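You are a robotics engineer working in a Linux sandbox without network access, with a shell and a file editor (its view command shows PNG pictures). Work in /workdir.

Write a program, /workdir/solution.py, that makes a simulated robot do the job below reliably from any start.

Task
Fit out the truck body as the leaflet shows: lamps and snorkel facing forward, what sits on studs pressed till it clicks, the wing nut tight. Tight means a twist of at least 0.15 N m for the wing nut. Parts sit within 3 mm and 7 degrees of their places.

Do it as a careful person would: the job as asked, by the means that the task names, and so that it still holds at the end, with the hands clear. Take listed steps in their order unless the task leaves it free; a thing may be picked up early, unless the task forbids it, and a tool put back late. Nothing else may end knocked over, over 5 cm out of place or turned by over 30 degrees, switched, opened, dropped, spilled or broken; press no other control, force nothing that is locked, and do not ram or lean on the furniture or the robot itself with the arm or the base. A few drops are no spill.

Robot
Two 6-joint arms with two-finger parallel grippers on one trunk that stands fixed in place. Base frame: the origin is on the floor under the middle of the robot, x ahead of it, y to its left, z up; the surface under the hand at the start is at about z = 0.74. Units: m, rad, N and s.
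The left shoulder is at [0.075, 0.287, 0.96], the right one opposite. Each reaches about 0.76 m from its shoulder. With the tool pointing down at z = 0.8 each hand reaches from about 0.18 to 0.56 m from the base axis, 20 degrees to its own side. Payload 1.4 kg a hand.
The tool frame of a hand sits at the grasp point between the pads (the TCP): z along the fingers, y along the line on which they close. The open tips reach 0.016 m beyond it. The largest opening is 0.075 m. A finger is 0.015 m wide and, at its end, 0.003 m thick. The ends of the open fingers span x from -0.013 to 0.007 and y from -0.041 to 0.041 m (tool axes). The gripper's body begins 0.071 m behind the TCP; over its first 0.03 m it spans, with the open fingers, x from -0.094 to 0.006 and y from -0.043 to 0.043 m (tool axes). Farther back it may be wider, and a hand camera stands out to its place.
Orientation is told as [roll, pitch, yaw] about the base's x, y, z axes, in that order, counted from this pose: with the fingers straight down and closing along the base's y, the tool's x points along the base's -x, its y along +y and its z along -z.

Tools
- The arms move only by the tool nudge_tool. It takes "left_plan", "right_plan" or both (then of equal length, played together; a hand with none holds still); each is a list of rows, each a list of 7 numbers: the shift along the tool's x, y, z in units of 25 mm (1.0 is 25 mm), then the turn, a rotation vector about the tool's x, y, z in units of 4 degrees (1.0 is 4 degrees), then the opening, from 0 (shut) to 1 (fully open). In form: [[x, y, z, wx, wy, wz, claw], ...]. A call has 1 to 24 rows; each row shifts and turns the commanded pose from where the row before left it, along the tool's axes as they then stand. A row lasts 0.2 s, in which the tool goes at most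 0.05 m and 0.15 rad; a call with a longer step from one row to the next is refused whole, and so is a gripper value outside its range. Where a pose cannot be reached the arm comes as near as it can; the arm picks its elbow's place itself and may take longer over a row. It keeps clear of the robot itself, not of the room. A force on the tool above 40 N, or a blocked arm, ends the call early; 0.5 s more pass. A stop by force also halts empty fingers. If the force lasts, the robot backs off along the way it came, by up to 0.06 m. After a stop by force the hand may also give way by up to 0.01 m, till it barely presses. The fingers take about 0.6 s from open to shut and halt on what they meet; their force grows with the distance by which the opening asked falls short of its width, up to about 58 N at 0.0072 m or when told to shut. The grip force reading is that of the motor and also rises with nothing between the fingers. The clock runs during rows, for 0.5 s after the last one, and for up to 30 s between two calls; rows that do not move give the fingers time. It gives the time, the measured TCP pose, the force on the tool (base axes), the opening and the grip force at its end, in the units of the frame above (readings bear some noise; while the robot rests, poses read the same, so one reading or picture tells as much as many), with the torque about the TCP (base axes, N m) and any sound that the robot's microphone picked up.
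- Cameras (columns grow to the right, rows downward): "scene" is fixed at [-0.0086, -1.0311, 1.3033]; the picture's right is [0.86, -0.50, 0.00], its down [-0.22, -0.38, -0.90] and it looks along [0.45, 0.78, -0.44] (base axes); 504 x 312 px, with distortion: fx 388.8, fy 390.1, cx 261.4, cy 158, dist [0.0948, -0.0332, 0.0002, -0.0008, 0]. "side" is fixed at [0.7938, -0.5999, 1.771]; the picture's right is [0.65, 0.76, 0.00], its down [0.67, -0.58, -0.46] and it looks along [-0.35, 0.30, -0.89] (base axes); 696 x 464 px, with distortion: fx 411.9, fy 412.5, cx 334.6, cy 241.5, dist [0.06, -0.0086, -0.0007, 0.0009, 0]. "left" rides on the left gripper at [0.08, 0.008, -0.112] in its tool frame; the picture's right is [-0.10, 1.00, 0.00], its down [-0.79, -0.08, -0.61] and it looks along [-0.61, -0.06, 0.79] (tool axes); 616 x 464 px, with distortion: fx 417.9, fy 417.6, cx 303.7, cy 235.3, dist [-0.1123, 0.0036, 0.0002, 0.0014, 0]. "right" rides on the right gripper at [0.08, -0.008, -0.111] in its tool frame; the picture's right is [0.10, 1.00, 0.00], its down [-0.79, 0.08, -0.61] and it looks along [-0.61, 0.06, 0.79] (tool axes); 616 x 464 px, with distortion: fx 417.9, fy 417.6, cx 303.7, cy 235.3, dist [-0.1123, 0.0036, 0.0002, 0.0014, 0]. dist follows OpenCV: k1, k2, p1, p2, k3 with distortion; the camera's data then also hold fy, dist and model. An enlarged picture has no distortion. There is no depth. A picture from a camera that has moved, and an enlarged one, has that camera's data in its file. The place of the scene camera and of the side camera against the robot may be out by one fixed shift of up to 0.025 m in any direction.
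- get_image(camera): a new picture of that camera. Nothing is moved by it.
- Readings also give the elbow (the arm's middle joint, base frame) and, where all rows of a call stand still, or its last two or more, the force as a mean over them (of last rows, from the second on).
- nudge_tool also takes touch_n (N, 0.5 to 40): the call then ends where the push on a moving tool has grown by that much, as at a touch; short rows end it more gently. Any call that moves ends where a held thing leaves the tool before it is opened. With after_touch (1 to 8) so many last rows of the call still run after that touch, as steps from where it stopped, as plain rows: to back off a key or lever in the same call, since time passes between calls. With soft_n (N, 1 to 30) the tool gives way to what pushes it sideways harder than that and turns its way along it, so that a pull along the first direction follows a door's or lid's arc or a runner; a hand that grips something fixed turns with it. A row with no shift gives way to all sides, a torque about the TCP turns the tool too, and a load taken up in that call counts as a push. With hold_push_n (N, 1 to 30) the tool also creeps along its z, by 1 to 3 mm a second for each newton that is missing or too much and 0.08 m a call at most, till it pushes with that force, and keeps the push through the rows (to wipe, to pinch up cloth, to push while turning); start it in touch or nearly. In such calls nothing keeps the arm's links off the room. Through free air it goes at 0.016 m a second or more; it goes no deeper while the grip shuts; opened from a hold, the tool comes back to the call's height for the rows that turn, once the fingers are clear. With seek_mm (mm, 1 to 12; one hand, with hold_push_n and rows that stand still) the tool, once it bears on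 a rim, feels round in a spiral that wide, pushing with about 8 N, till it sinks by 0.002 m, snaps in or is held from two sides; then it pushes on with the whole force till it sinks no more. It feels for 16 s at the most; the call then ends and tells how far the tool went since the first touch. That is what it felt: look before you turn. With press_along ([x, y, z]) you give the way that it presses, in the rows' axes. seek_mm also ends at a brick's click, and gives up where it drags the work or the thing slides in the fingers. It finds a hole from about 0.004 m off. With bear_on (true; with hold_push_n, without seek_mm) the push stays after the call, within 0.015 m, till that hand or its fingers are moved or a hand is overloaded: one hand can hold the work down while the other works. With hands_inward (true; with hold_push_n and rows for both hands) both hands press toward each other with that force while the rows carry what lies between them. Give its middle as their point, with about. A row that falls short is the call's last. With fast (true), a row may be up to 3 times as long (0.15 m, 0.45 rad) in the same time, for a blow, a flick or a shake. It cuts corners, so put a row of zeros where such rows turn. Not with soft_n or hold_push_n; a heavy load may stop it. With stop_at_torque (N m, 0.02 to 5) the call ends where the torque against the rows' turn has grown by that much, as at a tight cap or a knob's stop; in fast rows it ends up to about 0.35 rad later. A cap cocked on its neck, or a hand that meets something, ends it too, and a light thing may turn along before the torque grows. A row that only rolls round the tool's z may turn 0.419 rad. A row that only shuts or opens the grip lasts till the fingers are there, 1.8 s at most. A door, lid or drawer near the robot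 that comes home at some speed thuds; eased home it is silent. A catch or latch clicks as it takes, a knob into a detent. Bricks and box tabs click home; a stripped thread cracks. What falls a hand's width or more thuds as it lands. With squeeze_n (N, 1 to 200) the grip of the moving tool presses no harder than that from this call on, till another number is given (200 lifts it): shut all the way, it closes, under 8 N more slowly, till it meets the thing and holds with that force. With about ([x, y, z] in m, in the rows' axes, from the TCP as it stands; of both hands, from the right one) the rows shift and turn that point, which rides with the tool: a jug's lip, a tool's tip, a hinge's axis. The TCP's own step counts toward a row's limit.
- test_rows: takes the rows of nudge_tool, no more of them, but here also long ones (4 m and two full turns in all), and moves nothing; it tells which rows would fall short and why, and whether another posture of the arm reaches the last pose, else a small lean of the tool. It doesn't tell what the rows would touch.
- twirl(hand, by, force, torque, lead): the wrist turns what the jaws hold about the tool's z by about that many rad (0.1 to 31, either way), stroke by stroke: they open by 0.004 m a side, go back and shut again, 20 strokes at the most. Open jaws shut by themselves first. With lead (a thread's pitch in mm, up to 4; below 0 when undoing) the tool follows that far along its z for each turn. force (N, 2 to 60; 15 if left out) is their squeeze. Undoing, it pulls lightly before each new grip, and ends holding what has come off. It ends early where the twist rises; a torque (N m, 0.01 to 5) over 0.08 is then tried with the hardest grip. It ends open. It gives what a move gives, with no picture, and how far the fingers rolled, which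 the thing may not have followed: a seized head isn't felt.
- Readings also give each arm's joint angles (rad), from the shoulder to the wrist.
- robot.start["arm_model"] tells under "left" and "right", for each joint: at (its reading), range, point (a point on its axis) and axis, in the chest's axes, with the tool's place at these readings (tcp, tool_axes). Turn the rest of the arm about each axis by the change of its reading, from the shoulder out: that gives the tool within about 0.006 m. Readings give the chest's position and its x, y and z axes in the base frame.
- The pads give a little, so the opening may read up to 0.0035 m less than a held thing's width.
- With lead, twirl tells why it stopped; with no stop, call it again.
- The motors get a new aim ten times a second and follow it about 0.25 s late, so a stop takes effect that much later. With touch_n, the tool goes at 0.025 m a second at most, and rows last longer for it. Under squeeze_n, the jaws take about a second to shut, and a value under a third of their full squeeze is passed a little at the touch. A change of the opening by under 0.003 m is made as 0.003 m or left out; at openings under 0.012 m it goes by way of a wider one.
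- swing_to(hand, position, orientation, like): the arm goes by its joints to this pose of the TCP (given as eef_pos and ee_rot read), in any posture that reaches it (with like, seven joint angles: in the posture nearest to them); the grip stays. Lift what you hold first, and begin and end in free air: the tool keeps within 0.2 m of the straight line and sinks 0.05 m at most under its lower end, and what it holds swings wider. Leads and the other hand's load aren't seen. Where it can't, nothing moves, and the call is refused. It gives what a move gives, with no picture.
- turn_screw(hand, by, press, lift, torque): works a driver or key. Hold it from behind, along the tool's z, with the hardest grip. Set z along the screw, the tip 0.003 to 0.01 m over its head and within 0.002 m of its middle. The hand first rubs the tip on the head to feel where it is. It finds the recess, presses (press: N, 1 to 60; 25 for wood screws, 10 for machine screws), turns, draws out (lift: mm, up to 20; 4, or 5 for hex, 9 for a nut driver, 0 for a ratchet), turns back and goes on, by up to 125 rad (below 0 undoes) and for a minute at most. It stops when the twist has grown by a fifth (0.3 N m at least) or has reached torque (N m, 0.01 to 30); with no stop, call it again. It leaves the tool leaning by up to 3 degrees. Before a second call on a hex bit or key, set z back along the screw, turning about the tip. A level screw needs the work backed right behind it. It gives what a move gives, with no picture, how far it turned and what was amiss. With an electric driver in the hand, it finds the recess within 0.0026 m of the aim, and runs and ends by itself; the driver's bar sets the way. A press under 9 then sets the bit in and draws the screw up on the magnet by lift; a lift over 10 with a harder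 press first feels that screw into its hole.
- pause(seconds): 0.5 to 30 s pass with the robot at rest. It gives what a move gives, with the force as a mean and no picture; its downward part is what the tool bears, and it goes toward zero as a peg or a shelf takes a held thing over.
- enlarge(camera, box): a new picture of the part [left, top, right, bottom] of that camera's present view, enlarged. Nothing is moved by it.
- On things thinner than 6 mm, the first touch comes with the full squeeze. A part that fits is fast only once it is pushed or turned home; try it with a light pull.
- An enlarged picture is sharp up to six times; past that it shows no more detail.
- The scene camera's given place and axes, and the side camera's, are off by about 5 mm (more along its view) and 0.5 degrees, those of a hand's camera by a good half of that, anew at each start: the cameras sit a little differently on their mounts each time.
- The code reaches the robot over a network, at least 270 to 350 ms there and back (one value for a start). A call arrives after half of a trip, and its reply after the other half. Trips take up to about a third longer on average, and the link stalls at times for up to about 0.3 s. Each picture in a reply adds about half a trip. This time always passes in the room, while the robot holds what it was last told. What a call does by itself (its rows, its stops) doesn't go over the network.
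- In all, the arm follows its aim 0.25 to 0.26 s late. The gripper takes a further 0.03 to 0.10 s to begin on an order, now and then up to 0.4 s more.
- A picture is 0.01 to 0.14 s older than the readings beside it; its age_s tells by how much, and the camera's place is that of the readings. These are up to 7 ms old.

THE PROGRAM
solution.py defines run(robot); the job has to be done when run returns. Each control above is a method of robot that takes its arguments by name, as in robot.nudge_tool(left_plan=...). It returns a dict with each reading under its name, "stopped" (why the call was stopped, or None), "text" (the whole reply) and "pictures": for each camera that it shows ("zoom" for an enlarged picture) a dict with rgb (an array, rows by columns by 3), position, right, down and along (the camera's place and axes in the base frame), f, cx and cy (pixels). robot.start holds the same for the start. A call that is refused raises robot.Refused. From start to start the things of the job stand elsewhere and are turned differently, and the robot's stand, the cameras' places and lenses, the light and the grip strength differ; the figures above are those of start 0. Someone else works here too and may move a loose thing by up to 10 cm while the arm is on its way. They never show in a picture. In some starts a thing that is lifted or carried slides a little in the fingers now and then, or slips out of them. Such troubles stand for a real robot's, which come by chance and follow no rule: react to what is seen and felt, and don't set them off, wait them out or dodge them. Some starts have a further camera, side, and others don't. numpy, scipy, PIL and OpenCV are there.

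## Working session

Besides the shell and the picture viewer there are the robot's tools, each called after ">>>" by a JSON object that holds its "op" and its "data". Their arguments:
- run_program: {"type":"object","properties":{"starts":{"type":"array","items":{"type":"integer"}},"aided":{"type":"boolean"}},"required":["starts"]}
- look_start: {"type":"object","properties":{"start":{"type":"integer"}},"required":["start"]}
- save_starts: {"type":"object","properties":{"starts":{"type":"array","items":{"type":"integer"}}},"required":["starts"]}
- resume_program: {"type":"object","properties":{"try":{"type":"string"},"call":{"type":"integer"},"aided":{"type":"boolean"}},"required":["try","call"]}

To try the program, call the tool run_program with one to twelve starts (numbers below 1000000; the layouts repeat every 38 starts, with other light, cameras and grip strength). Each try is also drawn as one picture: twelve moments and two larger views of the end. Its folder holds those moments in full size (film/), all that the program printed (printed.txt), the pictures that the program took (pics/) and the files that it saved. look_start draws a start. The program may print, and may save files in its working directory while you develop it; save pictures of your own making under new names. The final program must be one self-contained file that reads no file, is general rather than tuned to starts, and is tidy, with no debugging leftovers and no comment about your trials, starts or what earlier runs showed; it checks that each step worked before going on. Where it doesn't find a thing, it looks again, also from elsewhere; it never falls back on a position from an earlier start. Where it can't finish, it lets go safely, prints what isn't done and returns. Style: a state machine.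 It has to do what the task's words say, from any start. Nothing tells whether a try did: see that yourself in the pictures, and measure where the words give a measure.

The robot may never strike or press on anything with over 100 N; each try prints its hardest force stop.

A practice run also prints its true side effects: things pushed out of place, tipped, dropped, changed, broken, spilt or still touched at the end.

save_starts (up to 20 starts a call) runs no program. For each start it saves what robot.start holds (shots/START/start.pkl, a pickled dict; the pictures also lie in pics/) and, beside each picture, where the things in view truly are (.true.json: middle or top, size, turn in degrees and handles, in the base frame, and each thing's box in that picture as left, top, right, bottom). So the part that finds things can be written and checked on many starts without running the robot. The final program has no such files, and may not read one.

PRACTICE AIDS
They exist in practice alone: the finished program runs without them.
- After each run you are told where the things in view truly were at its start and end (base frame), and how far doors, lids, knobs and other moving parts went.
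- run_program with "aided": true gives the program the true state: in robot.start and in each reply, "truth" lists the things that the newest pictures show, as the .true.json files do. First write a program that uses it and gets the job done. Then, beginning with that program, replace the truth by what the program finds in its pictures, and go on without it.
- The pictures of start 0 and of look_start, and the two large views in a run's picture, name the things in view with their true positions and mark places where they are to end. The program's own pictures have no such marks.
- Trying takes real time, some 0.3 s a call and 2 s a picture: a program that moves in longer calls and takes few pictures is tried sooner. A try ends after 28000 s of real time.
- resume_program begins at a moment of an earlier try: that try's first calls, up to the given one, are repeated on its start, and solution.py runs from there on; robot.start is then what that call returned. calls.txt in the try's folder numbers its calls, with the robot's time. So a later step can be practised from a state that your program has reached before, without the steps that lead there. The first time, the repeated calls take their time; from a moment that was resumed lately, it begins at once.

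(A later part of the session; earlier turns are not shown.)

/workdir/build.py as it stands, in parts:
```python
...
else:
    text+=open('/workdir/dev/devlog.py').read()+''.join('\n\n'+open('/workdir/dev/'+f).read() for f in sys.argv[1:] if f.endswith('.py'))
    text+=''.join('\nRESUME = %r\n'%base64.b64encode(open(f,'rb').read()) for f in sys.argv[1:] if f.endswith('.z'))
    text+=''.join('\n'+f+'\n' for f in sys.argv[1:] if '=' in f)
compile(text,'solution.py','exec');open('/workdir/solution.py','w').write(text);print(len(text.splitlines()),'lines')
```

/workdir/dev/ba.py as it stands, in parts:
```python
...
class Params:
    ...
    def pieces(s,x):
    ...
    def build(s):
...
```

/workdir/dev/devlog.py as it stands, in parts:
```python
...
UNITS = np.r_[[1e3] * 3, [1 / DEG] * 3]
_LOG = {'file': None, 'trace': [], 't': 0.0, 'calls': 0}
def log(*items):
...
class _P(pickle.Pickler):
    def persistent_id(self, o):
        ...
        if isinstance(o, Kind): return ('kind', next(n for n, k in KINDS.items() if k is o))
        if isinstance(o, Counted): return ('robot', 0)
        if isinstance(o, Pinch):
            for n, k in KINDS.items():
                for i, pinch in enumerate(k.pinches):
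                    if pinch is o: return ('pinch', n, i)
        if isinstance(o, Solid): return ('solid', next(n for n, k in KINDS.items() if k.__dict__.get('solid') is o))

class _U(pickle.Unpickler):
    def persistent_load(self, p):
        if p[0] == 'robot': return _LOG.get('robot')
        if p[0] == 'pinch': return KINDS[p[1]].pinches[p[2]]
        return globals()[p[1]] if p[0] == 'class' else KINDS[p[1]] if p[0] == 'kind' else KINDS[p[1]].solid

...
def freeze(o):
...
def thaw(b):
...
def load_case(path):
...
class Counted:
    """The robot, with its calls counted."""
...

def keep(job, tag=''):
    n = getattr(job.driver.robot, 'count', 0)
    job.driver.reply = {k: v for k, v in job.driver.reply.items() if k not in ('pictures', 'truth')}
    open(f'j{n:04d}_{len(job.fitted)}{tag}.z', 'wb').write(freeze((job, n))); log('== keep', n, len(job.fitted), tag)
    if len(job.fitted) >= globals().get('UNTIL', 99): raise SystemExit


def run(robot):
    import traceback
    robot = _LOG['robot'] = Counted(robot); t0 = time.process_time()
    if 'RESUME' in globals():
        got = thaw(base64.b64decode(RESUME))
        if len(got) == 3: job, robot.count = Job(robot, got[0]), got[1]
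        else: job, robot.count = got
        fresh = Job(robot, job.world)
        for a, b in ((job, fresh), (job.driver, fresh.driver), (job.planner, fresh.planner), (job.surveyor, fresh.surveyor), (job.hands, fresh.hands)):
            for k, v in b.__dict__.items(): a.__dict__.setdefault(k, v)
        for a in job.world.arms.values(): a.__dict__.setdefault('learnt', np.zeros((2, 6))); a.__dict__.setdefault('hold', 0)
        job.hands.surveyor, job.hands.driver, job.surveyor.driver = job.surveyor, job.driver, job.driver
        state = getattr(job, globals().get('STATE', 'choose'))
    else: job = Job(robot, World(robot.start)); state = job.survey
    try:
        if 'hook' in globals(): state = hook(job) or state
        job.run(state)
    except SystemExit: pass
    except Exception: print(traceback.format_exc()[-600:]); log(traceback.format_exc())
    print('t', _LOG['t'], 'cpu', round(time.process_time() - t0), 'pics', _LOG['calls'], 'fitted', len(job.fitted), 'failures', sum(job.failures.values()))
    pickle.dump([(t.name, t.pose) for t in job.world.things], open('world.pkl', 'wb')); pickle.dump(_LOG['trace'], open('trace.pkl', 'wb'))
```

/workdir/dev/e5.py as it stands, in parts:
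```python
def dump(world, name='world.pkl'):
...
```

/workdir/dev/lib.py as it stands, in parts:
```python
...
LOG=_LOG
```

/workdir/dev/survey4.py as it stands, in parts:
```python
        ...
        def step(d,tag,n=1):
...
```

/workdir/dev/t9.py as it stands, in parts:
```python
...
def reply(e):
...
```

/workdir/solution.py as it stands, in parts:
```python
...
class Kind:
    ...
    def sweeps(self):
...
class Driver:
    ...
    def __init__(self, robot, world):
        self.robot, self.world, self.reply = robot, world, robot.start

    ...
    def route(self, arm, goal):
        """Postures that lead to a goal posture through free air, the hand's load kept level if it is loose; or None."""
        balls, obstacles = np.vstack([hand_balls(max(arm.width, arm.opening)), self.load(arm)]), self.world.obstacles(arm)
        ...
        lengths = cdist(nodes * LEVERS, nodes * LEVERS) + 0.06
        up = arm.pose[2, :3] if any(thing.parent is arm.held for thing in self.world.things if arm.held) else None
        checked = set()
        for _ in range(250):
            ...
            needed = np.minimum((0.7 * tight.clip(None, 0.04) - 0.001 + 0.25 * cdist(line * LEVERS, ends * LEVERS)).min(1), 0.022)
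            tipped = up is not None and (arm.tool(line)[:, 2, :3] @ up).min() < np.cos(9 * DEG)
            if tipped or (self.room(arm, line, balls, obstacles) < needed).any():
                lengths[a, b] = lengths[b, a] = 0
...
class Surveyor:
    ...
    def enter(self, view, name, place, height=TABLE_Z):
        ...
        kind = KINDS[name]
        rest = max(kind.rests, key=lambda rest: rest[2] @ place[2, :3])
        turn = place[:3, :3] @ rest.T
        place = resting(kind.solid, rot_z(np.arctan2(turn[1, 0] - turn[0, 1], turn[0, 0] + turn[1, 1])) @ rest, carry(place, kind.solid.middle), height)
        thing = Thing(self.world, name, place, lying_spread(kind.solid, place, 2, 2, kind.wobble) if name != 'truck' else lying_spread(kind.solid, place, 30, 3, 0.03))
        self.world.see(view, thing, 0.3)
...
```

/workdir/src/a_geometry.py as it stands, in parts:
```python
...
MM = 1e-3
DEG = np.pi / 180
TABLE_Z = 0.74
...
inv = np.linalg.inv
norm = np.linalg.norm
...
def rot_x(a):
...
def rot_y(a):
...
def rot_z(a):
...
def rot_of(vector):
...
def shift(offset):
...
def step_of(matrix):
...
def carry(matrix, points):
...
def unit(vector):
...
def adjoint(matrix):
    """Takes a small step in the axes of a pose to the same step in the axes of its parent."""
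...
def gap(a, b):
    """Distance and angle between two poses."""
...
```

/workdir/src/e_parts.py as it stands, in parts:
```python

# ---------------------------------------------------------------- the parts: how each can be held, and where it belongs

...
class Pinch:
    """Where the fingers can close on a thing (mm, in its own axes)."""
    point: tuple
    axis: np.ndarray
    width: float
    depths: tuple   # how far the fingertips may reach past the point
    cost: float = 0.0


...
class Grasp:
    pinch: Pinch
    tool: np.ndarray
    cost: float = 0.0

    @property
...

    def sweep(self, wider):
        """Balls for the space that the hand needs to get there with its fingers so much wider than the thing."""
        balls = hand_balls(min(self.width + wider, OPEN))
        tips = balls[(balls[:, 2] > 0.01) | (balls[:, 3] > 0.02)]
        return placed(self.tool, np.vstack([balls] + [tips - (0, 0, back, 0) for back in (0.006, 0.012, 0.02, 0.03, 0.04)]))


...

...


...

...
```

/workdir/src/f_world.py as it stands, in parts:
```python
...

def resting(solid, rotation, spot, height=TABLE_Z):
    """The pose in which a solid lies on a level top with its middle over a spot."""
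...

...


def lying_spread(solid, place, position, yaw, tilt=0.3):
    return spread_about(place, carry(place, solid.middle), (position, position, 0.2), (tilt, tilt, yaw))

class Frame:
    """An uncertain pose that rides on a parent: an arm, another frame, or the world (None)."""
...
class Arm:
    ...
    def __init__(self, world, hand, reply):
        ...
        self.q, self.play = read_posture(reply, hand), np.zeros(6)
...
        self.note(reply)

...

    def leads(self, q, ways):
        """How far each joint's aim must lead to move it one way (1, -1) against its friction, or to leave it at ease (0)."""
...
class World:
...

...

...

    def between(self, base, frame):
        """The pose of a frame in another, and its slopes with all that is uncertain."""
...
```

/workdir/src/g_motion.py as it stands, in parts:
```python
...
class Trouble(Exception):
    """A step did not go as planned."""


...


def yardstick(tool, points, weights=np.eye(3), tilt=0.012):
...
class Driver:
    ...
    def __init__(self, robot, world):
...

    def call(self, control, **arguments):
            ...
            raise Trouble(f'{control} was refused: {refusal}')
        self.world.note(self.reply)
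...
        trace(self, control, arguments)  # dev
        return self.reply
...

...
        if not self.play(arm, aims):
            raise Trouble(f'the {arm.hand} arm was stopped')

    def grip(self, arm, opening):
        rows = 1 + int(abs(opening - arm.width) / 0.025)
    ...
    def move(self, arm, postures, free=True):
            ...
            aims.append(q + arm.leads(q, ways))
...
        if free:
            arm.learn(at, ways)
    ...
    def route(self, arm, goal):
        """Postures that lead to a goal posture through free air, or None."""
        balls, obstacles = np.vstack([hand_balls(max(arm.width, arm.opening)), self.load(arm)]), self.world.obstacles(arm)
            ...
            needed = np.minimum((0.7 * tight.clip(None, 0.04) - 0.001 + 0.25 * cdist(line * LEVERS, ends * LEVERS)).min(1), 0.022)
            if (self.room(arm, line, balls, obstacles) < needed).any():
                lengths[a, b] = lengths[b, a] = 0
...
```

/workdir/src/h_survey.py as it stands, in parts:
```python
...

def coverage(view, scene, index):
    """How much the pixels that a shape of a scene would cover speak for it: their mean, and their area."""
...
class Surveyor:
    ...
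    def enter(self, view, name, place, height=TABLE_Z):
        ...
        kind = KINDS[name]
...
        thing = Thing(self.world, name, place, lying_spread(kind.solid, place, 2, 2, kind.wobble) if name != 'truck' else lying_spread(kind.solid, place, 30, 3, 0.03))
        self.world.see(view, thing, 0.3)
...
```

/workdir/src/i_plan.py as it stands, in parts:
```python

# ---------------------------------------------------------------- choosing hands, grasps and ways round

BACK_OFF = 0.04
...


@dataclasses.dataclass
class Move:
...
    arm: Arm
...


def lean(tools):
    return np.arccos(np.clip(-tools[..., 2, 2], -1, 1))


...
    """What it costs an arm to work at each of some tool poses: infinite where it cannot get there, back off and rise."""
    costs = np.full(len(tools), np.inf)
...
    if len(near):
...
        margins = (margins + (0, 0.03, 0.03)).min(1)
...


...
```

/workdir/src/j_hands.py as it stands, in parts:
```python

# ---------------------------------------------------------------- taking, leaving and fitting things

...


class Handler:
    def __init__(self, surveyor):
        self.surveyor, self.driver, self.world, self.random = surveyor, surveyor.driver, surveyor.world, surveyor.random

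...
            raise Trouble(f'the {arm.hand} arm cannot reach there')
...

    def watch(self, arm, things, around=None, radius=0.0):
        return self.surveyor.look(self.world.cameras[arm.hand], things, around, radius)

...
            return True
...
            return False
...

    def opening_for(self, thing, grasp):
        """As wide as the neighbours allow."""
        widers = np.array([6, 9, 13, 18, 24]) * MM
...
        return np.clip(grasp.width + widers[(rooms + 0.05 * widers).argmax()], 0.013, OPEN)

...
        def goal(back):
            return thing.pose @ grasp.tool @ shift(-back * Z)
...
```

```bash
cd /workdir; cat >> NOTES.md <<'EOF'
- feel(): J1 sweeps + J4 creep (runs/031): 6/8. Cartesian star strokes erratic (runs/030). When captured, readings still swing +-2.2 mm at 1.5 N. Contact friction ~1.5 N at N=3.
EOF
python - <<'EOF'
p='src/e_parts.py';s=open(p).read()
s='''

# ---------------------------------------------------------------- the parts: how each can be held, and where it belongs

@dataclasses.dataclass(eq=False)
class Pinch:
    """Where the fingers can close on a thing (mm, in its own axes)."""
    point: tuple
    axis: np.ndarray
    width: float
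    depths: tuple   # how far the fingertips may reach past the point
    cost: float = 0.0


@dataclasses.dataclass(eq=False)
class Grasp:
    pinch: Pinch
    tool: np.ndarray
    cost: float = 0.0

    @property
    def width(self):
        return self.pinch.width * MM

    def sweep(self, wider):
        """Balls for the space that the hand needs to get there with its fingers so much wider than the thing."""
        balls = hand_balls(min(self.width + wider, OPEN))
        tips = balls[(balls[:, 2] > 0.01) | (balls[:, 3] > 0.02)]
        return placed(self.tool, np.vstack([balls] + [tips - (0, 0, back, 0) for back in (0.006, 0.012, 0.02, 0.03, 0.04)]))


class Grasps(list):
    """Grasps with their poses, the spaces they need and their costs as arrays."""

    def __init__(self, grasps):
        super().__init__(grasps)
        self.tools, self.costs = np.array([grasp.tool for grasp in self]), np.array([grasp.cost for grasp in self])
        self.sweeps = np.array([grasp.sweep(6 * MM) for grasp in self], np.float32)


def spins(count):
    return poses(turns(2, np.arange(count) * 2 * np.pi / count), np.zeros(3))


UPRIGHT = np.eye(3)


@dataclasses.dataclass(eq=False)
class Kind:
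    """What is known of a kind of thing beforehand. Lengths are in mm, in the thing's own axes."""
    pieces: object
    pinches: tuple = ()
    folds: int = 1            # it is the same again after this part of a turn about its z
    pegs: tuple = ((0, 0),)   # where studs, or the walls of a holder, first meet it
    entry: float = 6          # how high over its seat they do so
    crown: tuple = None       # where a fingertip can press it home, if it clicks
    rests: tuple = (UPRIGHT,)  # how it usually lies on the table
    wobble: float = 0.3       # and by how many degrees it may lean from that

    @functools.cached_property
    def solid(self):
        return Solid(self.pieces())

    @functools.cached_property
    def twins(self):
        return spins(self.folds)

    @functools.cached_property
    def grasps(self):
        """Every way to hold the thing that keeps the hand off the rest of it."""
        found = []
        for pinch in self.pinches:
            start = unit(np.cross(pinch.axis, X if abs(pinch.axis[0]) < 0.01 else Z if abs(pinch.axis[2]) < 0.01 else Y))
            for angle, side, depth in itertools.product(np.arange(-180, 180, 7.5) * DEG, SIDES, pinch.depths):
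                along, across = rot_of(pinch.axis * angle) @ start, side * pinch.axis
                tool = pose(np.c_[np.cross(across, along), across, along], MM * (pinch.point + along * (depth - 16)))
                found.append(Grasp(pinch, tool, pinch.cost + 1 - depth / max(pinch.depths)))
        free = clearance(np.array([grasp.sweep(5 * MM) for grasp in found]), [(self.solid, np.eye(4))], -1) > 0.3 * MM
        return Grasps(grasp for grasp, good in zip(found, free) if good)

    @functools.cached_property
    def pokes(self):
        """Ways to set the shut fingertips on its crown."""
        shut = Pinch(self.crown, Y, -6, ())
        leans = [rot_z(way) @ rot_y(tilt) @ rot_z(-way) for tilt in np.arange(0, 41, 10) * DEG for way in np.arange(8 if tilt else 1) * np.pi / 4]
        tools = (poses(np.array(leans), MM * np.array(self.crown))[:, None] @ spins(8) @ pose(DOWN, (0, 0, 0.016))).reshape(-1, 4, 4)
        return Grasps(Grasp(shut, shift(Z * (self.crown[2] * MM + MM - placed(tool, FINGER_BALLS)[:, 2].min())) @ tool) for tool in tools)


def can_kind(paint):
    pinches = Pinch((0, 0, 31), Y, 33.5, (8, 5)), Pinch((0, 0, 33), X, 15.4, (8, 5)), Pinch((0, 0, 20), Y, 33.5, (5, 2), 0.7)
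    return Kind(lambda: can(paint), pinches, 2, ((0, 17), (0, -17)), 14)


def round_pinches(point, axis, about, angles, width, depths, cost=0.0):
    """Pinches on something round, whose axes are turned about it by some degrees."""
    return [Pinch(point, rot_of(about * angle * DEG) @ axis, width, depths, cost + abs(angle) / 60) for angle in angles]


KINDS = {
    'leaflet': Kind(leaflet), 'stand': Kind(stand),
    'truck': Kind(truck, [Pinch((x, side * 92.4, 80), Y, 5, (8, 5), (-x - 100) / 100) for x in (-103, -130) for side in SIDES] +
                  [Pinch((-229.4, y, 80), X, 5, (8, 5), 1.5) for y in (-60, 0, 60)]),
    'pallet': Kind(pallet, [Pinch((side * 16, 0, 9), X, 7, (3.5, 2)) for side in SIDES], 2),
    'rack': Kind(rack, [pinch for x in (-25, 0, 22) for side in SIDES for pinch in
                        round_pinches((x, side * 77.1, 27.9), Y, X, (0, 25, -25, 45, -45), 5.4, (12, 7), abs(x) / 40)],
                 pegs=((42, 48), (42, -48), (-42, 58), (-42, -58)), crown=(-10, 0, 11.4)),
    'lamp': Kind(lamp, round_pinches((2.5, 0, 18.6), Y, X, (0, 15, -15, 30, -30), 20, (7, 5, 3)) + [Pinch((0, 0, 18.6), X, 14, (7, 4), 0.2)],
                 crown=(3, 0, 28.6), rests=(rot_y(-90 * DEG), UPRIGHT)),
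    'board': Kind(board, [Pinch((0, 0, 5), Y, 28, (3.5, 2, 0.5))], 2, ((29, 0), (-29, 0)), crown=(0, 0, 7.6)),
    'case': Kind(case, [Pinch((0, 0, 21), Y, 35, (10, 6)), Pinch((0, 0, 21), X, 57, (10, 6))], 2, ((16, 0), (-16, 0)), crown=(0, 0, 28)),
    'snorkel': Kind(snorkel, [Pinch((0, 0, z), rot_z(a * DEG) @ X, 11.4, (7, 4, 2), cost) for z, cost in ((22, 0), (42, 0.2)) for a in (0, 45, 90, 135)] +
                    [Pinch((0, 0, 63), Y, 10.4, (10, 6), 0.2)], crown=(2, 0, 70.2), rests=(rot_x(93 * DEG), rot_x(-93 * DEG), UPRIGHT), wobble=1),
    'winch': Kind(winch, [Pinch((0, 0, 18), Y, 46, (9, 5, 3)), Pinch((0, 0, 17), X, 18, (7, 5), 0.3)], 2, ((0, 14), (0, -14)),
                  crown=(0, 0, 26), rests=(rot_y(93 * DEG), UPRIGHT), wobble=1),
    'bull bar': Kind(bull_bar, round_pinches((0, 0, 72.8), X, Y, (0, 20, -20), 8, (10, 6)) +
                     [Pinch((0, side * 62, 27), Y, 8, (6, 4, 2), 1) for side in SIDES],
                     2, ((0, 62), (0, -62)), crown=(0, 0, 76.8), rests=(rot_y(96 * DEG), UPRIGHT)),
    'water can': can_kind('blue'), 'fuel can': can_kind('red'),
    'cooler': Kind(cooler, [Pinch((0, 0, 28), Y, 50.5, (10, 6)), Pinch((0, 0, 28), X, 35, (10, 6))], 2, ((0, 14), (0, -14)), crown=(0, 0, 36.3)),
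    'extinguisher': Kind(extinguisher, [Pinch((0, 0, 28), Y, 13.6, (8, 5, 2))], 12, entry=14),
    'tyre': Kind(tyre, [Pinch((0, 0, 29), Y, 15.2, (6, 4), 0.3), Pinch((0, 34.5, 27), Y, 22.5, (7, 4))], 12, entry=42),
    'nut': Kind(wing_nut, [Pinch((0, 0, 13), Y, 32, (6, 4, 2))], 2, entry=8, rests=(rot_y(95 * DEG), UPRIGHT), wobble=8),
}

Step = collections.namedtuple('Step', 'name base at')  # a kind, what it goes on, and where (mm)

JOB = [Step('rack', 'truck', (-19.0, 0, 148.6)),
       *[Step('lamp', 'rack', (60.3, y, 11.4)) for y in (57.3, 19.1, -19.1, -57.3)],
       *[Step('board', 'rack', (-10.1, y, 11.4)) for y in (47.2, -47.2)],
       Step('case', 'rack', (-10.1, 0, 11.4)), Step('snorkel', 'truck', (95.7, -79.8, 85.9)),
       Step('winch', 'truck', (226.1, 0, 35.3)), Step('bull bar', 'truck', (226.1, 0, 35.3)),
       Step('water can', 'truck', (-187.0, -52.1, 62.7)), Step('fuel can', 'truck', (-209.0, -52.1, 62.7)),
       Step('cooler', 'truck', (-113.0, -49.9, 62.7)), Step('extinguisher', 'truck', (-158.0, -52.0, 62.7)),
       Step('tyre', 'truck', (-157.0, 38.3, 62.7)), Step('nut', 'truck', (-157.0, 38.3, 96.7))]


def seats_of(step):
    """The poses on its base at which a step's part is in its place."""
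    return shift(np.multiply(step.at, MM)) @ (spins(12) if step.name == 'nut' else KINDS[step.name].twins)
'''
open(p,'w').write(s)

p='src/i_plan.py'
s='''

# ---------------------------------------------------------------- choosing hands, grasps and ways round

BACK_OFF = 0.04
REGRASP = 1.5  # what it costs to put a thing down and take it anew


@dataclasses.dataclass
class Move:
    """A thing, as turned by one of its twins, is taken to a place: on its base, or on the table if there is none."""
    thing: Thing
    twin: np.ndarray
    arm: Arm
    grasp: Grasp
    place: np.ndarray
    base: Thing = None


def lean(tools):
    return np.arccos(np.clip(-tools[..., 2, 2], -1, 1))


def strain(arm, tools, rise, fine):
    """What it costs an arm to work at each of some tool poses: infinite where it cannot get there, back off and rise."""
    costs = np.full(len(tools), np.inf)
    rough, margins = backward(arm.hand, tools)
    near = np.flatnonzero(margins > -0.25)
    if len(near):
        at = displaced(tools[near], -arm.errors @ arm.effects(rough[near])[1])
        postures, margins = backward(arm.hand, np.stack([at, at @ shift(-BACK_OFF * Z), shift(rise * Z) @ at], 1))
        margins = (margins + (0, 0.03, 0.03)).min(1)
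        good = (margins > 0.06) & (np.abs(postures - postures[:, :1]).max((1, 2)) < 0.6)
        costs[near] = np.where(good, np.clip(1.3 - margins / 0.2, 0, None), np.inf)
        if fine:  # a stretched arm is unsteady, and a wrist far from over the work gives way to a push
            points, axes, _ = chain(arm.hand, postures[:, 0])
            levers = np.abs(np.cross(axes[:, 3:5], at[:, None, :3, 3] - points[:, 3:5])[..., 2]).max(1)
            costs[near] += (0.5 / np.maximum(postures[:, 0, 2] - BEND, 0.1)) ** 2 + np.clip((levers - 0.14) / 0.04, 0, None)
    return costs + (lean(tools) / ((45 if fine else 70) * DEG)) ** 2


def tightness(sweeps, places, obstacles):
    """What it costs to squeeze the hand in between other things."""
    room = clearance(placed(places, sweeps) * (1, 1, 1, 1.1), obstacles, TABLE_Z + 0.2 * MM, 0.003)
    return np.where(room > 0.6 * MM, 1 - room / 0.003, np.inf)


class Planner:
    def __init__(self, world):
        self.world, self.arms, self.random = world, list(world.arms.values()), np.random.default_rng(0)
        self.shunned = collections.defaultdict(float)  # arms and pinches that have failed
        self.reserved = []                             # solids and poses where nothing may be put down

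    def efforts(self, grasps, places, obstacles, entry=None):
        """For each arm and grasp, the least cost of taking or leaving a thing at one of some poses, and which pose that is."""
        tools = (places[:, None] @ grasps.tools).reshape(-1, 4, 4)
        costs, which = np.full((len(self.arms), len(tools)), np.inf), np.flatnonzero(lean(tools) < 75 * DEG)
        for row, arm in zip(costs, self.arms):
            row[which] = strain(arm, tools[which], 0.02 + (entry or 0) * MM, entry is not None)
        which = np.flatnonzero(np.isfinite(costs).any(0))
        if len(which):
            costs[:, which] += tightness(grasps.sweeps[which % len(grasps)], places[which // len(grasps)], obstacles)
        for row, arm in zip(costs, self.arms):
            which = np.flatnonzero(np.isfinite(row))
            if len(which):
                row[which[clearance(link_balls(arm.hand, backward(arm.hand, tools[which])[0]), obstacles[:-1]) < 0.012]] = np.inf
        costs = costs.reshape(len(self.arms), len(places), len(grasps))
        return costs.min(1), costs.argmin(1)

    def holding(self, grasps):
        return grasps.costs + np.array([[self.shunned[arm.hand, grasp.pinch] for grasp in grasps] for arm in self.arms])

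    def table(self):
        """The table's axes, and the corners of the part of it on which things have been seen to stand."""
        axes = self.world.grid.pose if self.world.grid else np.eye(4)
        feet = [carry(inv(axes) @ thing.home, thing.solid.corners[(thing.solid.corners @ thing.home[2, :3]).argsort()[:8]]) for thing in self.world.things]
        return axes, np.vstack(feet).min(0)[:2], np.vstack(feet).max(0)[:2]

    def free_places(self, thing, count, near=None):
        """Poses at which a thing could lie free on the table, anywhere or close to some others, and what their narrowness costs."""
        solid, (axes, low, high) = thing.solid, self.table()
        if near is None:
            spots = carry(axes, np.c_[self.random.uniform(low, high, (12 * count, 2)), np.zeros(12 * count)])
            rests = [thing.kind.rests[k] for k in self.random.integers(len(thing.kind.rests), size=len(spots))]
            rotations = turns(2, self.random.uniform(0, 2 * np.pi, len(spots))) @ rests
        else:
            near = near[self.random.integers(len(near), size=4 * count)]
            spots = near[:, :3, :3] @ solid.middle + near[:, :3, 3] + self.random.normal(0, 0.035, (len(near), 3))
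            rotations = turns(2, self.random.normal(0, 0.3, len(near))) @ near[:, :3, :3]
        places = np.array([resting(solid, rotation, spot) for rotation, spot in zip(rotations, spots)])
        balls = placed(places, solid.balls)
        flat = carry(inv(axes), balls[..., :3])[..., :2]
        reach = cdist(spots[:, :2], [shoulder[:2] for shoulder in SHOULDERS.values()]).min(1)
        room = clearance(balls, self.world.obstacles(thing) + self.reserved, 0, 0.035)
        good = np.flatnonzero(((flat > low) & (flat < high)).all((1, 2)) & (reach > 0.17) & (reach < 0.58) & (room > 0.014))[:count]
        return places[good], 1 - room[good] / 0.035

    def route(self, things, goals, base=None):
        """The first move of the easiest way to get one of some like things to one of some poses, and its cost."""
        kind, holding = things[0].kind, self.holding(things[0].kind.grasps)
        ends = goals if base is None else base.pose @ goals
        final, goal = self.efforts(kind.grasps, ends, self.world.obstacles(*[thing for thing in things if thing.parent is not None]),
                                   kind.entry if base else None)
        takings, twins = map(np.array, zip(*[self.efforts(kind.grasps, thing.pose @ kind.twins, self.world.obstacles(thing), None if thing.parent is None else kind.entry)
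                                             for thing in things]))
        leavings, places, further = [final], [None], np.zeros(1)
        totals = (takings + holding + final)[None]
        for count in (60, 30, 30, 60, 30):
            if totals.min() < REGRASP + final.min() + 1 or not np.isfinite(final.min() + takings.min()):
                break
            best = np.argsort(totals.min((1, 2, 3))[1:] + 0)[:5] + 1
            best = [places[k] for k in best if np.isfinite(totals[k].min())]
            for place, narrow in zip(*self.free_places(things[0], count, np.array(best) if count < 60 and best else None)):
                leavings.append(self.efforts(kind.grasps, place[None], self.world.obstacles(things[0]))[0] + narrow / 4)
                places.append(place)
            hops = np.array([(leaving + holding + np.array(leavings)).min((1, 2)) for leaving in leavings]) + REGRASP
            further = dijkstra(hops, indices=0)
            totals = takings + holding + (np.array(leavings) + further[:, None, None])[:, None]
        where, which, arm, grasp = np.unravel_index(totals.argmin(), totals.shape)
        log('PLAN', things[0].name, 'direct', totals[0].min(), 'best', totals.min(), 'further', further[where], 'take', takings.min(), 'final', final.min(), len(places))  # dev
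        if not np.isfinite(totals.min()):
            raise Trouble(f'no way to move the {things[0].name} was found')
        twin = kind.twins[twins[which, arm, grasp]]
        return Move(things[which], twin, self.arms[arm], kind.grasps[grasp], *((places[where], None) if where else (goals[goal[arm, grasp]], base)))

    def aside(self, thing):
        """A move that takes a thing off the reserved part of the table."""
        kind = thing.kind
        taking, twins = self.efforts(kind.grasps, thing.pose @ kind.twins, self.world.obstacles(thing))
        places, narrow = self.free_places(thing, 90)
        totals = np.array([taking + self.holding(kind.grasps) + self.efforts(kind.grasps, place[None], self.world.obstacles(thing))[0] for place in places])
        totals += (narrow + 2 * norm(places[:, :3, 3] - thing.pose[:3, 3], axis=1))[:, None, None]
        if not np.isfinite(totals.min(initial=np.inf)):
            raise Trouble(f'no free place for the {thing.name} was found')
        where, arm, grasp = np.unravel_index(totals.argmin(), totals.shape)
        return Move(thing, kind.twins[twins[arm, grasp]], self.arms[arm], kind.grasps[grasp], places[where])

    def way_out(self, arm, pinch):
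        """A place on the table for what a hand holds, as it now lies in the fingers."""
        thing, grasps = arm.held, Grasps([Grasp(pinch, inv(arm.held.local))])
        places, narrow = self.free_places(thing, 300)
        costs = narrow + [self.efforts(grasps, place[None], self.world.obstacles(thing))[0][self.arms.index(arm), 0] for place in places]
        if not np.isfinite(costs.min(initial=np.inf)):
            raise Trouble(f'no free place for the {thing.name} was found')
        return places[costs.argmin()]

    def poke(self, thing):
        """The arm, and its tool's pose on a thing, with which to press it home."""
        pokes = thing.kind.pokes
        costs = self.efforts(pokes, thing.pose[None], self.world.obstacles(), 0)[0] + lean(pokes.tools) / (20 * DEG)
        if not np.isfinite(costs.min()):
            raise Trouble(f'the {thing.name} cannot be pressed')
        arm, which = np.unravel_index(costs.argmin(), costs.shape)
        return self.arms[arm], pokes.tools[which]
'''
s=s.replace("[1:] + 0)","[1:])")
open(p,'w').write(s)

p='src/j_hands.py'
s='''

# ---------------------------------------------------------------- taking, leaving and fitting things

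TOUCH = 3.0   # N, with which a thing is set down or slid about
PRESS = 24.0  # N, with which it is pressed home


class Handler:
    def __init__(self, surveyor):
        self.surveyor, self.driver, self.world, self.random = surveyor, surveyor.driver, surveyor.world, surveyor.random

    def go(self, arm, *tools):
        """Travels to the first of some tool poses that is within reach."""
        postures, margins = arm.posture(np.array(tools))
        good = np.flatnonzero((margins > 0.03) | (margins == margins.max()) & (margins > 0))
        if not len(good):
            raise Trouble(f'the {arm.hand} arm cannot reach there')
        self.driver.travel(arm, postures[good[0]])

    def watch(self, arm, things, around=None, radius=0.0):
        return self.surveyor.look(self.world.cameras[arm.hand], things, around, radius)

    def sees(self, arm, thing, leeway=None):
        """Whether the hand's camera shows a thing where it should be, or within some leeway (mm, degrees) of that."""
        things = [thing] + ([thing.parent] if isinstance(thing.parent, Thing) else [])
        if self.watch(arm, things, thing.middle, max(1.5 * thing.solid.radius, 0.03)).get(thing):
            return True
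        if leeway is None:
            return False
        self.world.doubt(thing, spread_about(thing.pose, thing.middle, *leeway))
        return bool(self.watch(arm, things, thing.middle, 1.5 * thing.solid.radius + 0.02).get(thing))

    def opening_for(self, thing, grasp):
        """As wide as the neighbours allow."""
        widers = np.array([6, 9, 13, 18, 24]) * MM
        rooms = clearance(placed(thing.pose, np.array([grasp.sweep(wider) for wider in widers])), self.world.obstacles(), TABLE_Z - MM, 0.01)
        return np.clip(grasp.width + widers[(rooms + 0.05 * widers).argmax()], 0.013, OPEN)

    def take(self, arm, thing, grasp):
        """Shuts the fingers on a thing."""
        def goal(back):
            return thing.pose @ grasp.tool @ shift(-back * Z)
        log('TAKE', thing.name, arm.hand, grasp.pinch.point, grasp.pinch.axis, 'lean', lean(goal(0)) / DEG, 'q', arm.posture(goal(0))[0])  # dev
        self.driver.grip(arm, self.opening_for(thing, grasp))
        self.go(arm, goal(BACK_OFF))
        self.watch(arm, self.world.things)
        if not self.sees(arm, thing):
            raise Astray(thing)
        for back, within in ((0.017, 1.5 * MM), (0, 0.8 * MM)):
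            self.driver.glide(arm, goal(back))
            if self.watch(arm, [thing], thing.middle, 1.5 * thing.solid.radius).get(thing) is False and not self.sees(arm, thing, ((3, 3, 0.5), (1, 1, 8))):
                raise Astray(thing)
            self.driver.settle(arm, goal(back), yardstick(arm.pose, [carry(arm.pose, 0.012 * Z)], tilt=0.02), within, 5)
        self.driver.grip(arm, 0)
        log('  shut', arm.width / MM, 'of', grasp.width / MM, self.driver.reply[arm.hand + '_finger_force'], step_of(inv(goal(0)) @ arm.pose) * UNITS)  # dev
        if not -min(4.5 * MM, 0.7 * grasp.width) < arm.width - grasp.width < 3 * MM:
            self.world.doubt(thing, lying_spread(thing.solid, thing.pose, 5, 10))
            raise Trouble(f'the fingers missed the {thing.name}')
        self.world.hand_over(thing, arm)
        arm.held, arm.hold = thing, arm.width

    def lift(self, arm, grasp, height):
        """Lifts what the fingers have shut on, and sees how it lies in them."""
        thing = arm.held
        about = adjoint(inv(thing.local) @ shift(carry(thing.local, np.multiply(grasp.pinch.point, MM))))
        self.world.doubt(thing, about @ spread_of((0.5, 3, 0.5), (3, 2, 3)) @ about.T)
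        self.world.fuse(arm, thing, inv(grasp.tool), inv(about @ spread_of((100, 0.4, 100), (4, 90, 4)) @ about.T))
        self.driver.glide(arm, shift(height * Z) @ arm.pose, free=False)
        self.check_hold(arm)
        log('  in hand', step_of(thing.local @ grasp.tool) * UNITS, np.sqrt(np.diag(self.world.spread_between(arm, thing))) * UNITS)  # dev

    def check_hold(self, arm):
        if arm.emptied or not self.sees(arm, arm.held, (3, 8)):
            raise Trouble(f'the {arm.held.name} is not in the fingers as it should be')

    def release(self, arm, parent):
        thing, arm.held = arm.held, None
        self.world.hand_over(thing, parent)
        self.driver.grip(arm, max(arm.width + 8 * MM, 0.013))
        self.world.doubt(thing, spread_of(1.2, 1.5))
        self.driver.glide(arm, arm.pose @ shift(-BACK_OFF * Z), free=False)

    def bearings(self, arm, point):
        """How a point on the hand moves for a turn of the shoulder that lowers it, of the trunk, and of the wrist as it slides on."""
        points, axes, _ = chain(arm.hand, arm.q)
        ways = np.cross(axes, point - points)
        wrist = np.sign(ways[3, 2])
        return ways[1], ways[0], wrist * (ways[3] - ways[1] * ways[3, 2] / ways[1, 2]), wrist

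    def land(self, arm, point, drop, force=TOUCH):
        """Lowers a point on the hand by the shoulder till it bears on something."""
        shoulder = np.eye(6)[1]
        start = arm.q + arm.leads(arm.q, shoulder)
        touch = start - shoulder * max(drop, 0) / self.bearings(arm, point)[0][2]
        push = self.driver.offsets(arm, -force * Z, point)
        self.driver.bear(arm, [start, touch] + [touch + share * push for share in (0.25, 0.5, 0.75, 1, 1)])

    def ease(self, arm):
        """Takes all force off what the hand touches."""
        self.driver.play(arm, np.linspace(arm.aim, arm.q + arm.leads(arm.q, 0), 3)[1:])

    def put_down(self, arm, place):
        thing = arm.held

        def goal(height):
            return shift(height * Z) @ place @ inv(thing.local)
        log('PUT', thing.name, place[:3, 3], 'lean', lean(goal(0)) / DEG)  # dev
        self.go(arm, goal(0.04), goal(0.02))
        self.watch(arm, self.world.things)
        self.check_hold(arm)
        self.driver.glide(arm, goal(0.005))
        corners = carry(thing.pose, thing.solid.corners)
        self.driver.settle(arm, goal(0.005), yardstick(arm.pose, [corners.mean(0)], 0.3 * np.eye(3), 0.05), 1.2 * MM, 3)
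        corners = carry(thing.pose, thing.solid.corners)
        self.land(arm, carry(arm.pose, 0.01 * Z), corners[:, 2].min() - TABLE_Z, 2)
        log('  landed', (carry(thing.pose, thing.solid.corners)[:, 2].min() - TABLE_Z) / MM, step_of(inv(place) @ thing.pose) * UNITS)  # dev
        self.ease(arm)
        self.release(arm, None)
        self.world.lay(thing)
        if not self.sees(arm, thing, ((5, 5, 0.3), (1, 1, 12))):
            raise Astray(thing)

    # -------- on the truck

    def pegs(self, thing):
        return carry(thing.pose, MM * np.array([(x, y, 0) for x, y in thing.kind.pegs]))

    def study(self, arm):
        """Looks closely at the held thing and at what is on the truck."""
        thing, truck = arm.held, self.world.named('truck')[0]
        things = [one for one in self.world.things if one is thing or one.rides_on(truck)]
        middle = carry(thing.pose, thing.solid.middle * (1, 1, 0.3))
        if self.watch(arm, things, middle, max(1.4 * thing.solid.radius, 0.05)).get(thing) is False:
            self.check_hold(arm)

    def approach(self, arm, base, seat):
        thing = arm.held
        tool = base.pose @ shift(thing.kind.entry * MM * Z) @ seat @ inv(thing.local)
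        self.go(arm, *[shift(height * Z) @ tool for height in (0.04, 0.03, 0.02, 0.012)])
        self.world.doubt(thing, spread_of(0.3, 0.5))
        seen = self.watch(arm, self.world.things)
        if seen.get(self.world.named('truck')[0]) is False:
            raise Astray(self.world.named('truck')[0])
        self.check_hold(arm)

    def hover(self, arm, base, seat, short, above=3.5 * MM):
        """Brings the held thing to where the shoulder alone will lower it onto its studs, or some way short of them."""
        thing = arm.held
        for attempt in range(4):
            down, _, onward, _ = self.bearings(arm, self.pegs(thing).mean(0))
            way = down / down[2]
            goal = shift(above * way - short * unit(onward)) @ base.pose @ shift(thing.kind.entry * MM * Z) @ seat @ inv(thing.local)
            rows = yardstick(arm.pose, self.pegs(thing), np.eye(3) - np.outer(way, Z) + 0.2 * np.outer(Z, Z), 0.025)
            miss = norm(rows @ step_of(inv(arm.pose) @ goal))
            log('  hover', miss / MM, step_of(inv(base.pose @ seat) @ thing.pose) * UNITS, np.sqrt(np.diag(self.world.spread_between(base, thing))) * UNITS)  # dev
            if attempt and miss < (0.6 + 0.3 * attempt) * MM:
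                return
            if gap(arm.pose, goal)[0] > 6 * MM and attempt < 2:
                self.driver.glide(arm, goal)
            else:
                self.driver.settle(arm, goal, rows, 0.6 * MM, 5)
            self.study(arm)

    def feel(self, arm, centre, reach):
        """Sweeps the held thing from side to side on top of its studs, creeping on. True once it has dropped onto them."""
        point = first = self.pegs(arm.held).mean(0)
        drag, urge, swing = 0.35 * TOUCH, 0.014, reach + 1.5 * MM
        for side in SIDES * 6:
            _, sideways, onward, wrist = self.bearings(arm, point)
            across, q = side * unit(sideways), arm.q.copy()
            q[0] += side * ((centre - point) @ across + swing) / norm(sideways)
            q[3] += wrist * urge
            lead = self.driver.offsets(arm, drag * across, point).clip((-1, -1, -1, -1, -0.015, -0.01), (1, 1, 1, 1, 0.015, 0.01))
            aim = q + arm.leads(q, np.array([side, 1, 0, 0, 0, 0])) + lead + self.driver.offsets(arm, -TOUCH * Z, point)
            self.driver.bear(arm, [arm.aim + share * (aim - arm.aim) for share in (0.6, 0.75, 0.9, 1)])
            before, point = point, self.pegs(arm.held).mean(0)
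            log('   feel', (point - centre) @ unit(sideways) / MM, (point - centre) @ unit(onward) / MM, 'drag', drag, 'urge', urge / MM, 'sunk', (first - point)[2] / MM)  # dev
            if first[2] - point[2] > 2.8 * MM:
                return True
            if (point - centre) @ unit(onward) > reach or abs((point - centre) @ across) > swing + 4 * MM:
                break
            drag = np.clip(drag + 0.1 * (swing - (point - centre) @ across) / MM, 0, 0.8 * TOUCH)
            urge = np.clip(urge + 0.8 * (0.8 * MM - (point - before) @ unit(onward)) / norm(onward), -0.02, 0.06)
        return False

    def press(self, arm, point):
        """Pushes straight down on a point, harder and harder till there is a click, and eases off again."""
        rest, each = arm.q + arm.leads(arm.q, np.eye(6)[1]), self.driver.offsets(arm, -Z, point)
        most, clicks = min(1.35 * PRESS, 0.47 / np.abs(each).max()), self.driver.clicks
        for forces in ((0.25, 0.5, 0.7, 0.85, 1, 1), (1.1, 1.2, 1.35, 1.35)):
            going = self.driver.play(arm, [rest + min(share * PRESS, most) * each for share in forces])
            log('  press', min(forces[-1] * PRESS, most), 'F', arm.force, 'clicks', self.driver.clicks - clicks)  # dev
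            if self.driver.clicks > clicks or not going or most <= PRESS:
                break
        self.driver.play(arm, np.linspace(arm.aim, rest, 5)[1:])
        self.ease(arm)
        return self.driver.clicks > clicks

    def sink(self, arm, base, seat):
        """Lowers a thing that has found its holder or post to the bottom."""
        thing = arm.held
        for _ in range(4):
            height = (inv(base.pose @ seat) @ thing.pose)[2, 3]
            log('  sink', height / MM)  # dev
            if height < 2 * MM:
                return True
            if height > 6 * MM:
                self.driver.glide(arm, shift(-(height - 3 * MM) * Z) @ arm.pose, pace=0.006, free=False)
            self.land(arm, self.pegs(thing).mean(0), min(height, 4 * MM))
        return False

    def enter(self, arm, base, seat, attempt):
        """Sets the held thing on its studs, or in its holder, once. False if it stayed on top."""
        thing, entry = arm.held, arm.held.kind.entry * MM

        def height():
            return (inv(base.pose @ seat) @ thing.pose)[2, 3]
        self.hover(arm, base, seat, (0, 1, 2, 0, 3, -1)[attempt % 6] * MM)
        self.land(arm, self.pegs(thing).mean(0), height() - entry)
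        log('  landed', step_of(inv(base.pose @ seat) @ thing.pose) * UNITS, 'F', arm.force)  # dev
        return height() < entry - 3.2 * MM or self.feel(arm, (base.pose @ seat)[:3, 3], (2.5 + 0.3 * attempt) * MM) or height() < entry - 2.4 * MM

    def withdraw(self, arm, base, seat):
        rise = (arm.held.kind.entry + 7) * MM - (inv(base.pose @ seat) @ arm.held.pose)[2, 3]
        self.ease(arm)
        self.driver.glide(arm, shift(max(rise, 5 * MM) * Z) @ arm.pose, free=False)
        self.world.doubt(arm.held, spread_of(0.3, 0.7))
        self.study(arm)

    def poke(self, arm, thing, tool):
        """Presses a thing that sits on its studs home with the shut fingertips. True if it clicks."""
        def goal(height):
            return shift(height * Z) @ thing.pose @ tool
        log('POKE', thing.name, arm.hand, 'lean', lean(goal(0)) / DEG)  # dev
        self.driver.grip(arm, 0)
        self.go(arm, goal(0.03), goal(0.02))
        self.watch(arm, self.world.things)
        self.driver.glide(arm, goal(0.005))
        self.sees(arm, thing)
        tip = carry(arm.pose, 0.016 * Z)
        self.driver.settle(arm, goal(0.004), yardstick(arm.pose, [tip], np.diag((1, 1, 0.2))), 1.0 * MM, 5)
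        self.land(arm, carry(arm.pose, 0.016 * Z), (arm.pose - goal(0))[2, 3] + MM)
        clicked = self.press(arm, carry(arm.pose, 0.016 * Z))
        self.world.doubt(thing, spread_of(1, 1))
        self.driver.glide(arm, shift(0.025 * Z) @ arm.pose, free=False)
        return clicked
'''
open(p,'w').write(s)

p='src/g_motion.py';s=open(p).read()
s=s.replace('''    """A step did not go as planned."""

''','''    """A step did not go as planned."""


class Astray(Trouble):
    def __init__(self, thing):
        super().__init__(f'the {thing.name} is not where it was')
        self.thing = thing

''')
s=s.replace("self.robot, self.world, self.reply = robot, world, robot.start","self.robot, self.world, self.reply, self.clicks = robot, world, robot.start, 0")
s=s.replace("""        self.world.note(self.reply)
""","""        self.world.note(self.reply)
        self.clicks += sum(line.count('snap') + line.count('click') for line in self.reply['text'].splitlines() if line.startswith('heard'))
""")
s=s.replace('''    def grip(self''','''    def bear(self, arm, aims):
        if not self.play(arm, aims):
            raise Trouble(f'the {arm.hand} arm was stopped')

    def grip(self''')
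s=s.replace("""        if not self.play(arm, aims + [aims[-1], aims[-1], at + arm.leads(at, 0)]):
            raise Trouble(f'the {arm.hand} arm was stopped')
""","""        self.bear(arm, aims + [aims[-1], aims[-1], at + arm.leads(at, 0)])
""")
s=s.replace("""        up = arm.pose[2, :3] if any(thing.parent is arm.held for thing in self.world.things if arm.held) else None
""","")
s=s.replace("""            tipped = up is not None and (arm.tool(line)[:, 2, :3] @ up).min() < np.cos(9 * DEG)
            if tipped or (self""","            if (self")
s=s.replace("through free air, the hand's load kept level if it is loose; or None","through free air, or None")
open(p,'w').write(s)

p='src/f_world.py';s=open(p).read()
s=s.replace("""        self.aim, self.learnt, self.opening, self.held, self.adrift = self.q, np.zeros((2, 6)), OPEN, None, True
""","""        self.aim, self.learnt, self.opening, self.adrift = self.q, np.zeros((2, 6)), OPEN, True
        self.held, self.hold = None, 0.0
""")
s=s.replace('''    def leads(self''','''    @property
    def emptied(self):
        return self.width < 0.3 * self.hold

    def leads(self''')
s=s.replace('''    def between(self''','''    def relabel(self, thing, twin):
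        """Turns a thing's axes to others in which it is the same."""
        change, thing.local = adjoint(inv(twin)), thing.local @ twin
        self.spread[thing.slots] = change @ self.spread[thing.slots]
        self.spread[:, thing.slots] = self.spread[:, thing.slots] @ change.T

    def lay(self, thing):
        """Takes a thing to have come to rest on the table."""
        place = settled(thing.kind, thing.pose)
        self.put(thing, None, place, lying_spread(thing.solid, place, 2.5, 3, thing.kind.wobble))

    def between(self''')
h=open('src/h_survey.py').read()
i,j=h.index("def resting("),h.index("def coverage(")
moved=h[i:j].replace("def lying_spread(",'''def settled(kind, place, height=TABLE_Z):
    """The nearest pose in which a thing can lie."""
    options = [(rest, place @ twin) for rest in kind.rests for twin in kind.twins]
    rest, turned = max(options, key=lambda option: option[0][2] @ option[1][2, :3])
    turn = turned[:3, :3] @ rest.T
    rotation = rot_z(np.arctan2(turn[1, 0] - turn[0, 1], turn[0, 0] + turn[1, 1])) @ rest @ turned[:3, :3].T @ place[:3, :3]
    return resting(kind.solid, rotation, carry(place, kind.solid.middle), height)


def lying_spread(''')
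h=h[:i]+h[j:]
h=h.replace("""        rest = max(kind.rests, key=lambda rest: rest[2] @ place[2, :3])
        turn = place[:3, :3] @ rest.T
        place = resting(kind.solid, rot_z(np.arctan2(turn[1, 0] - turn[0, 1], turn[0, 0] + turn[1, 1])) @ rest, carry(place, kind.solid.middle), height)
""","""        place = settled(kind, place, height)
""")
open('src/h_survey.py','w').write(h)
s=s.replace("class Frame:",moved+"class Frame:")
open(p,'w').write(s)
EOF
cat > src/k_job.py <<'EOF'


# ---------------------------------------------------------------- the job, as a state machine: each state returns the next

class Job:
    def __init__(self, robot, world):
        self.world, self.driver = world, Driver(robot, world)
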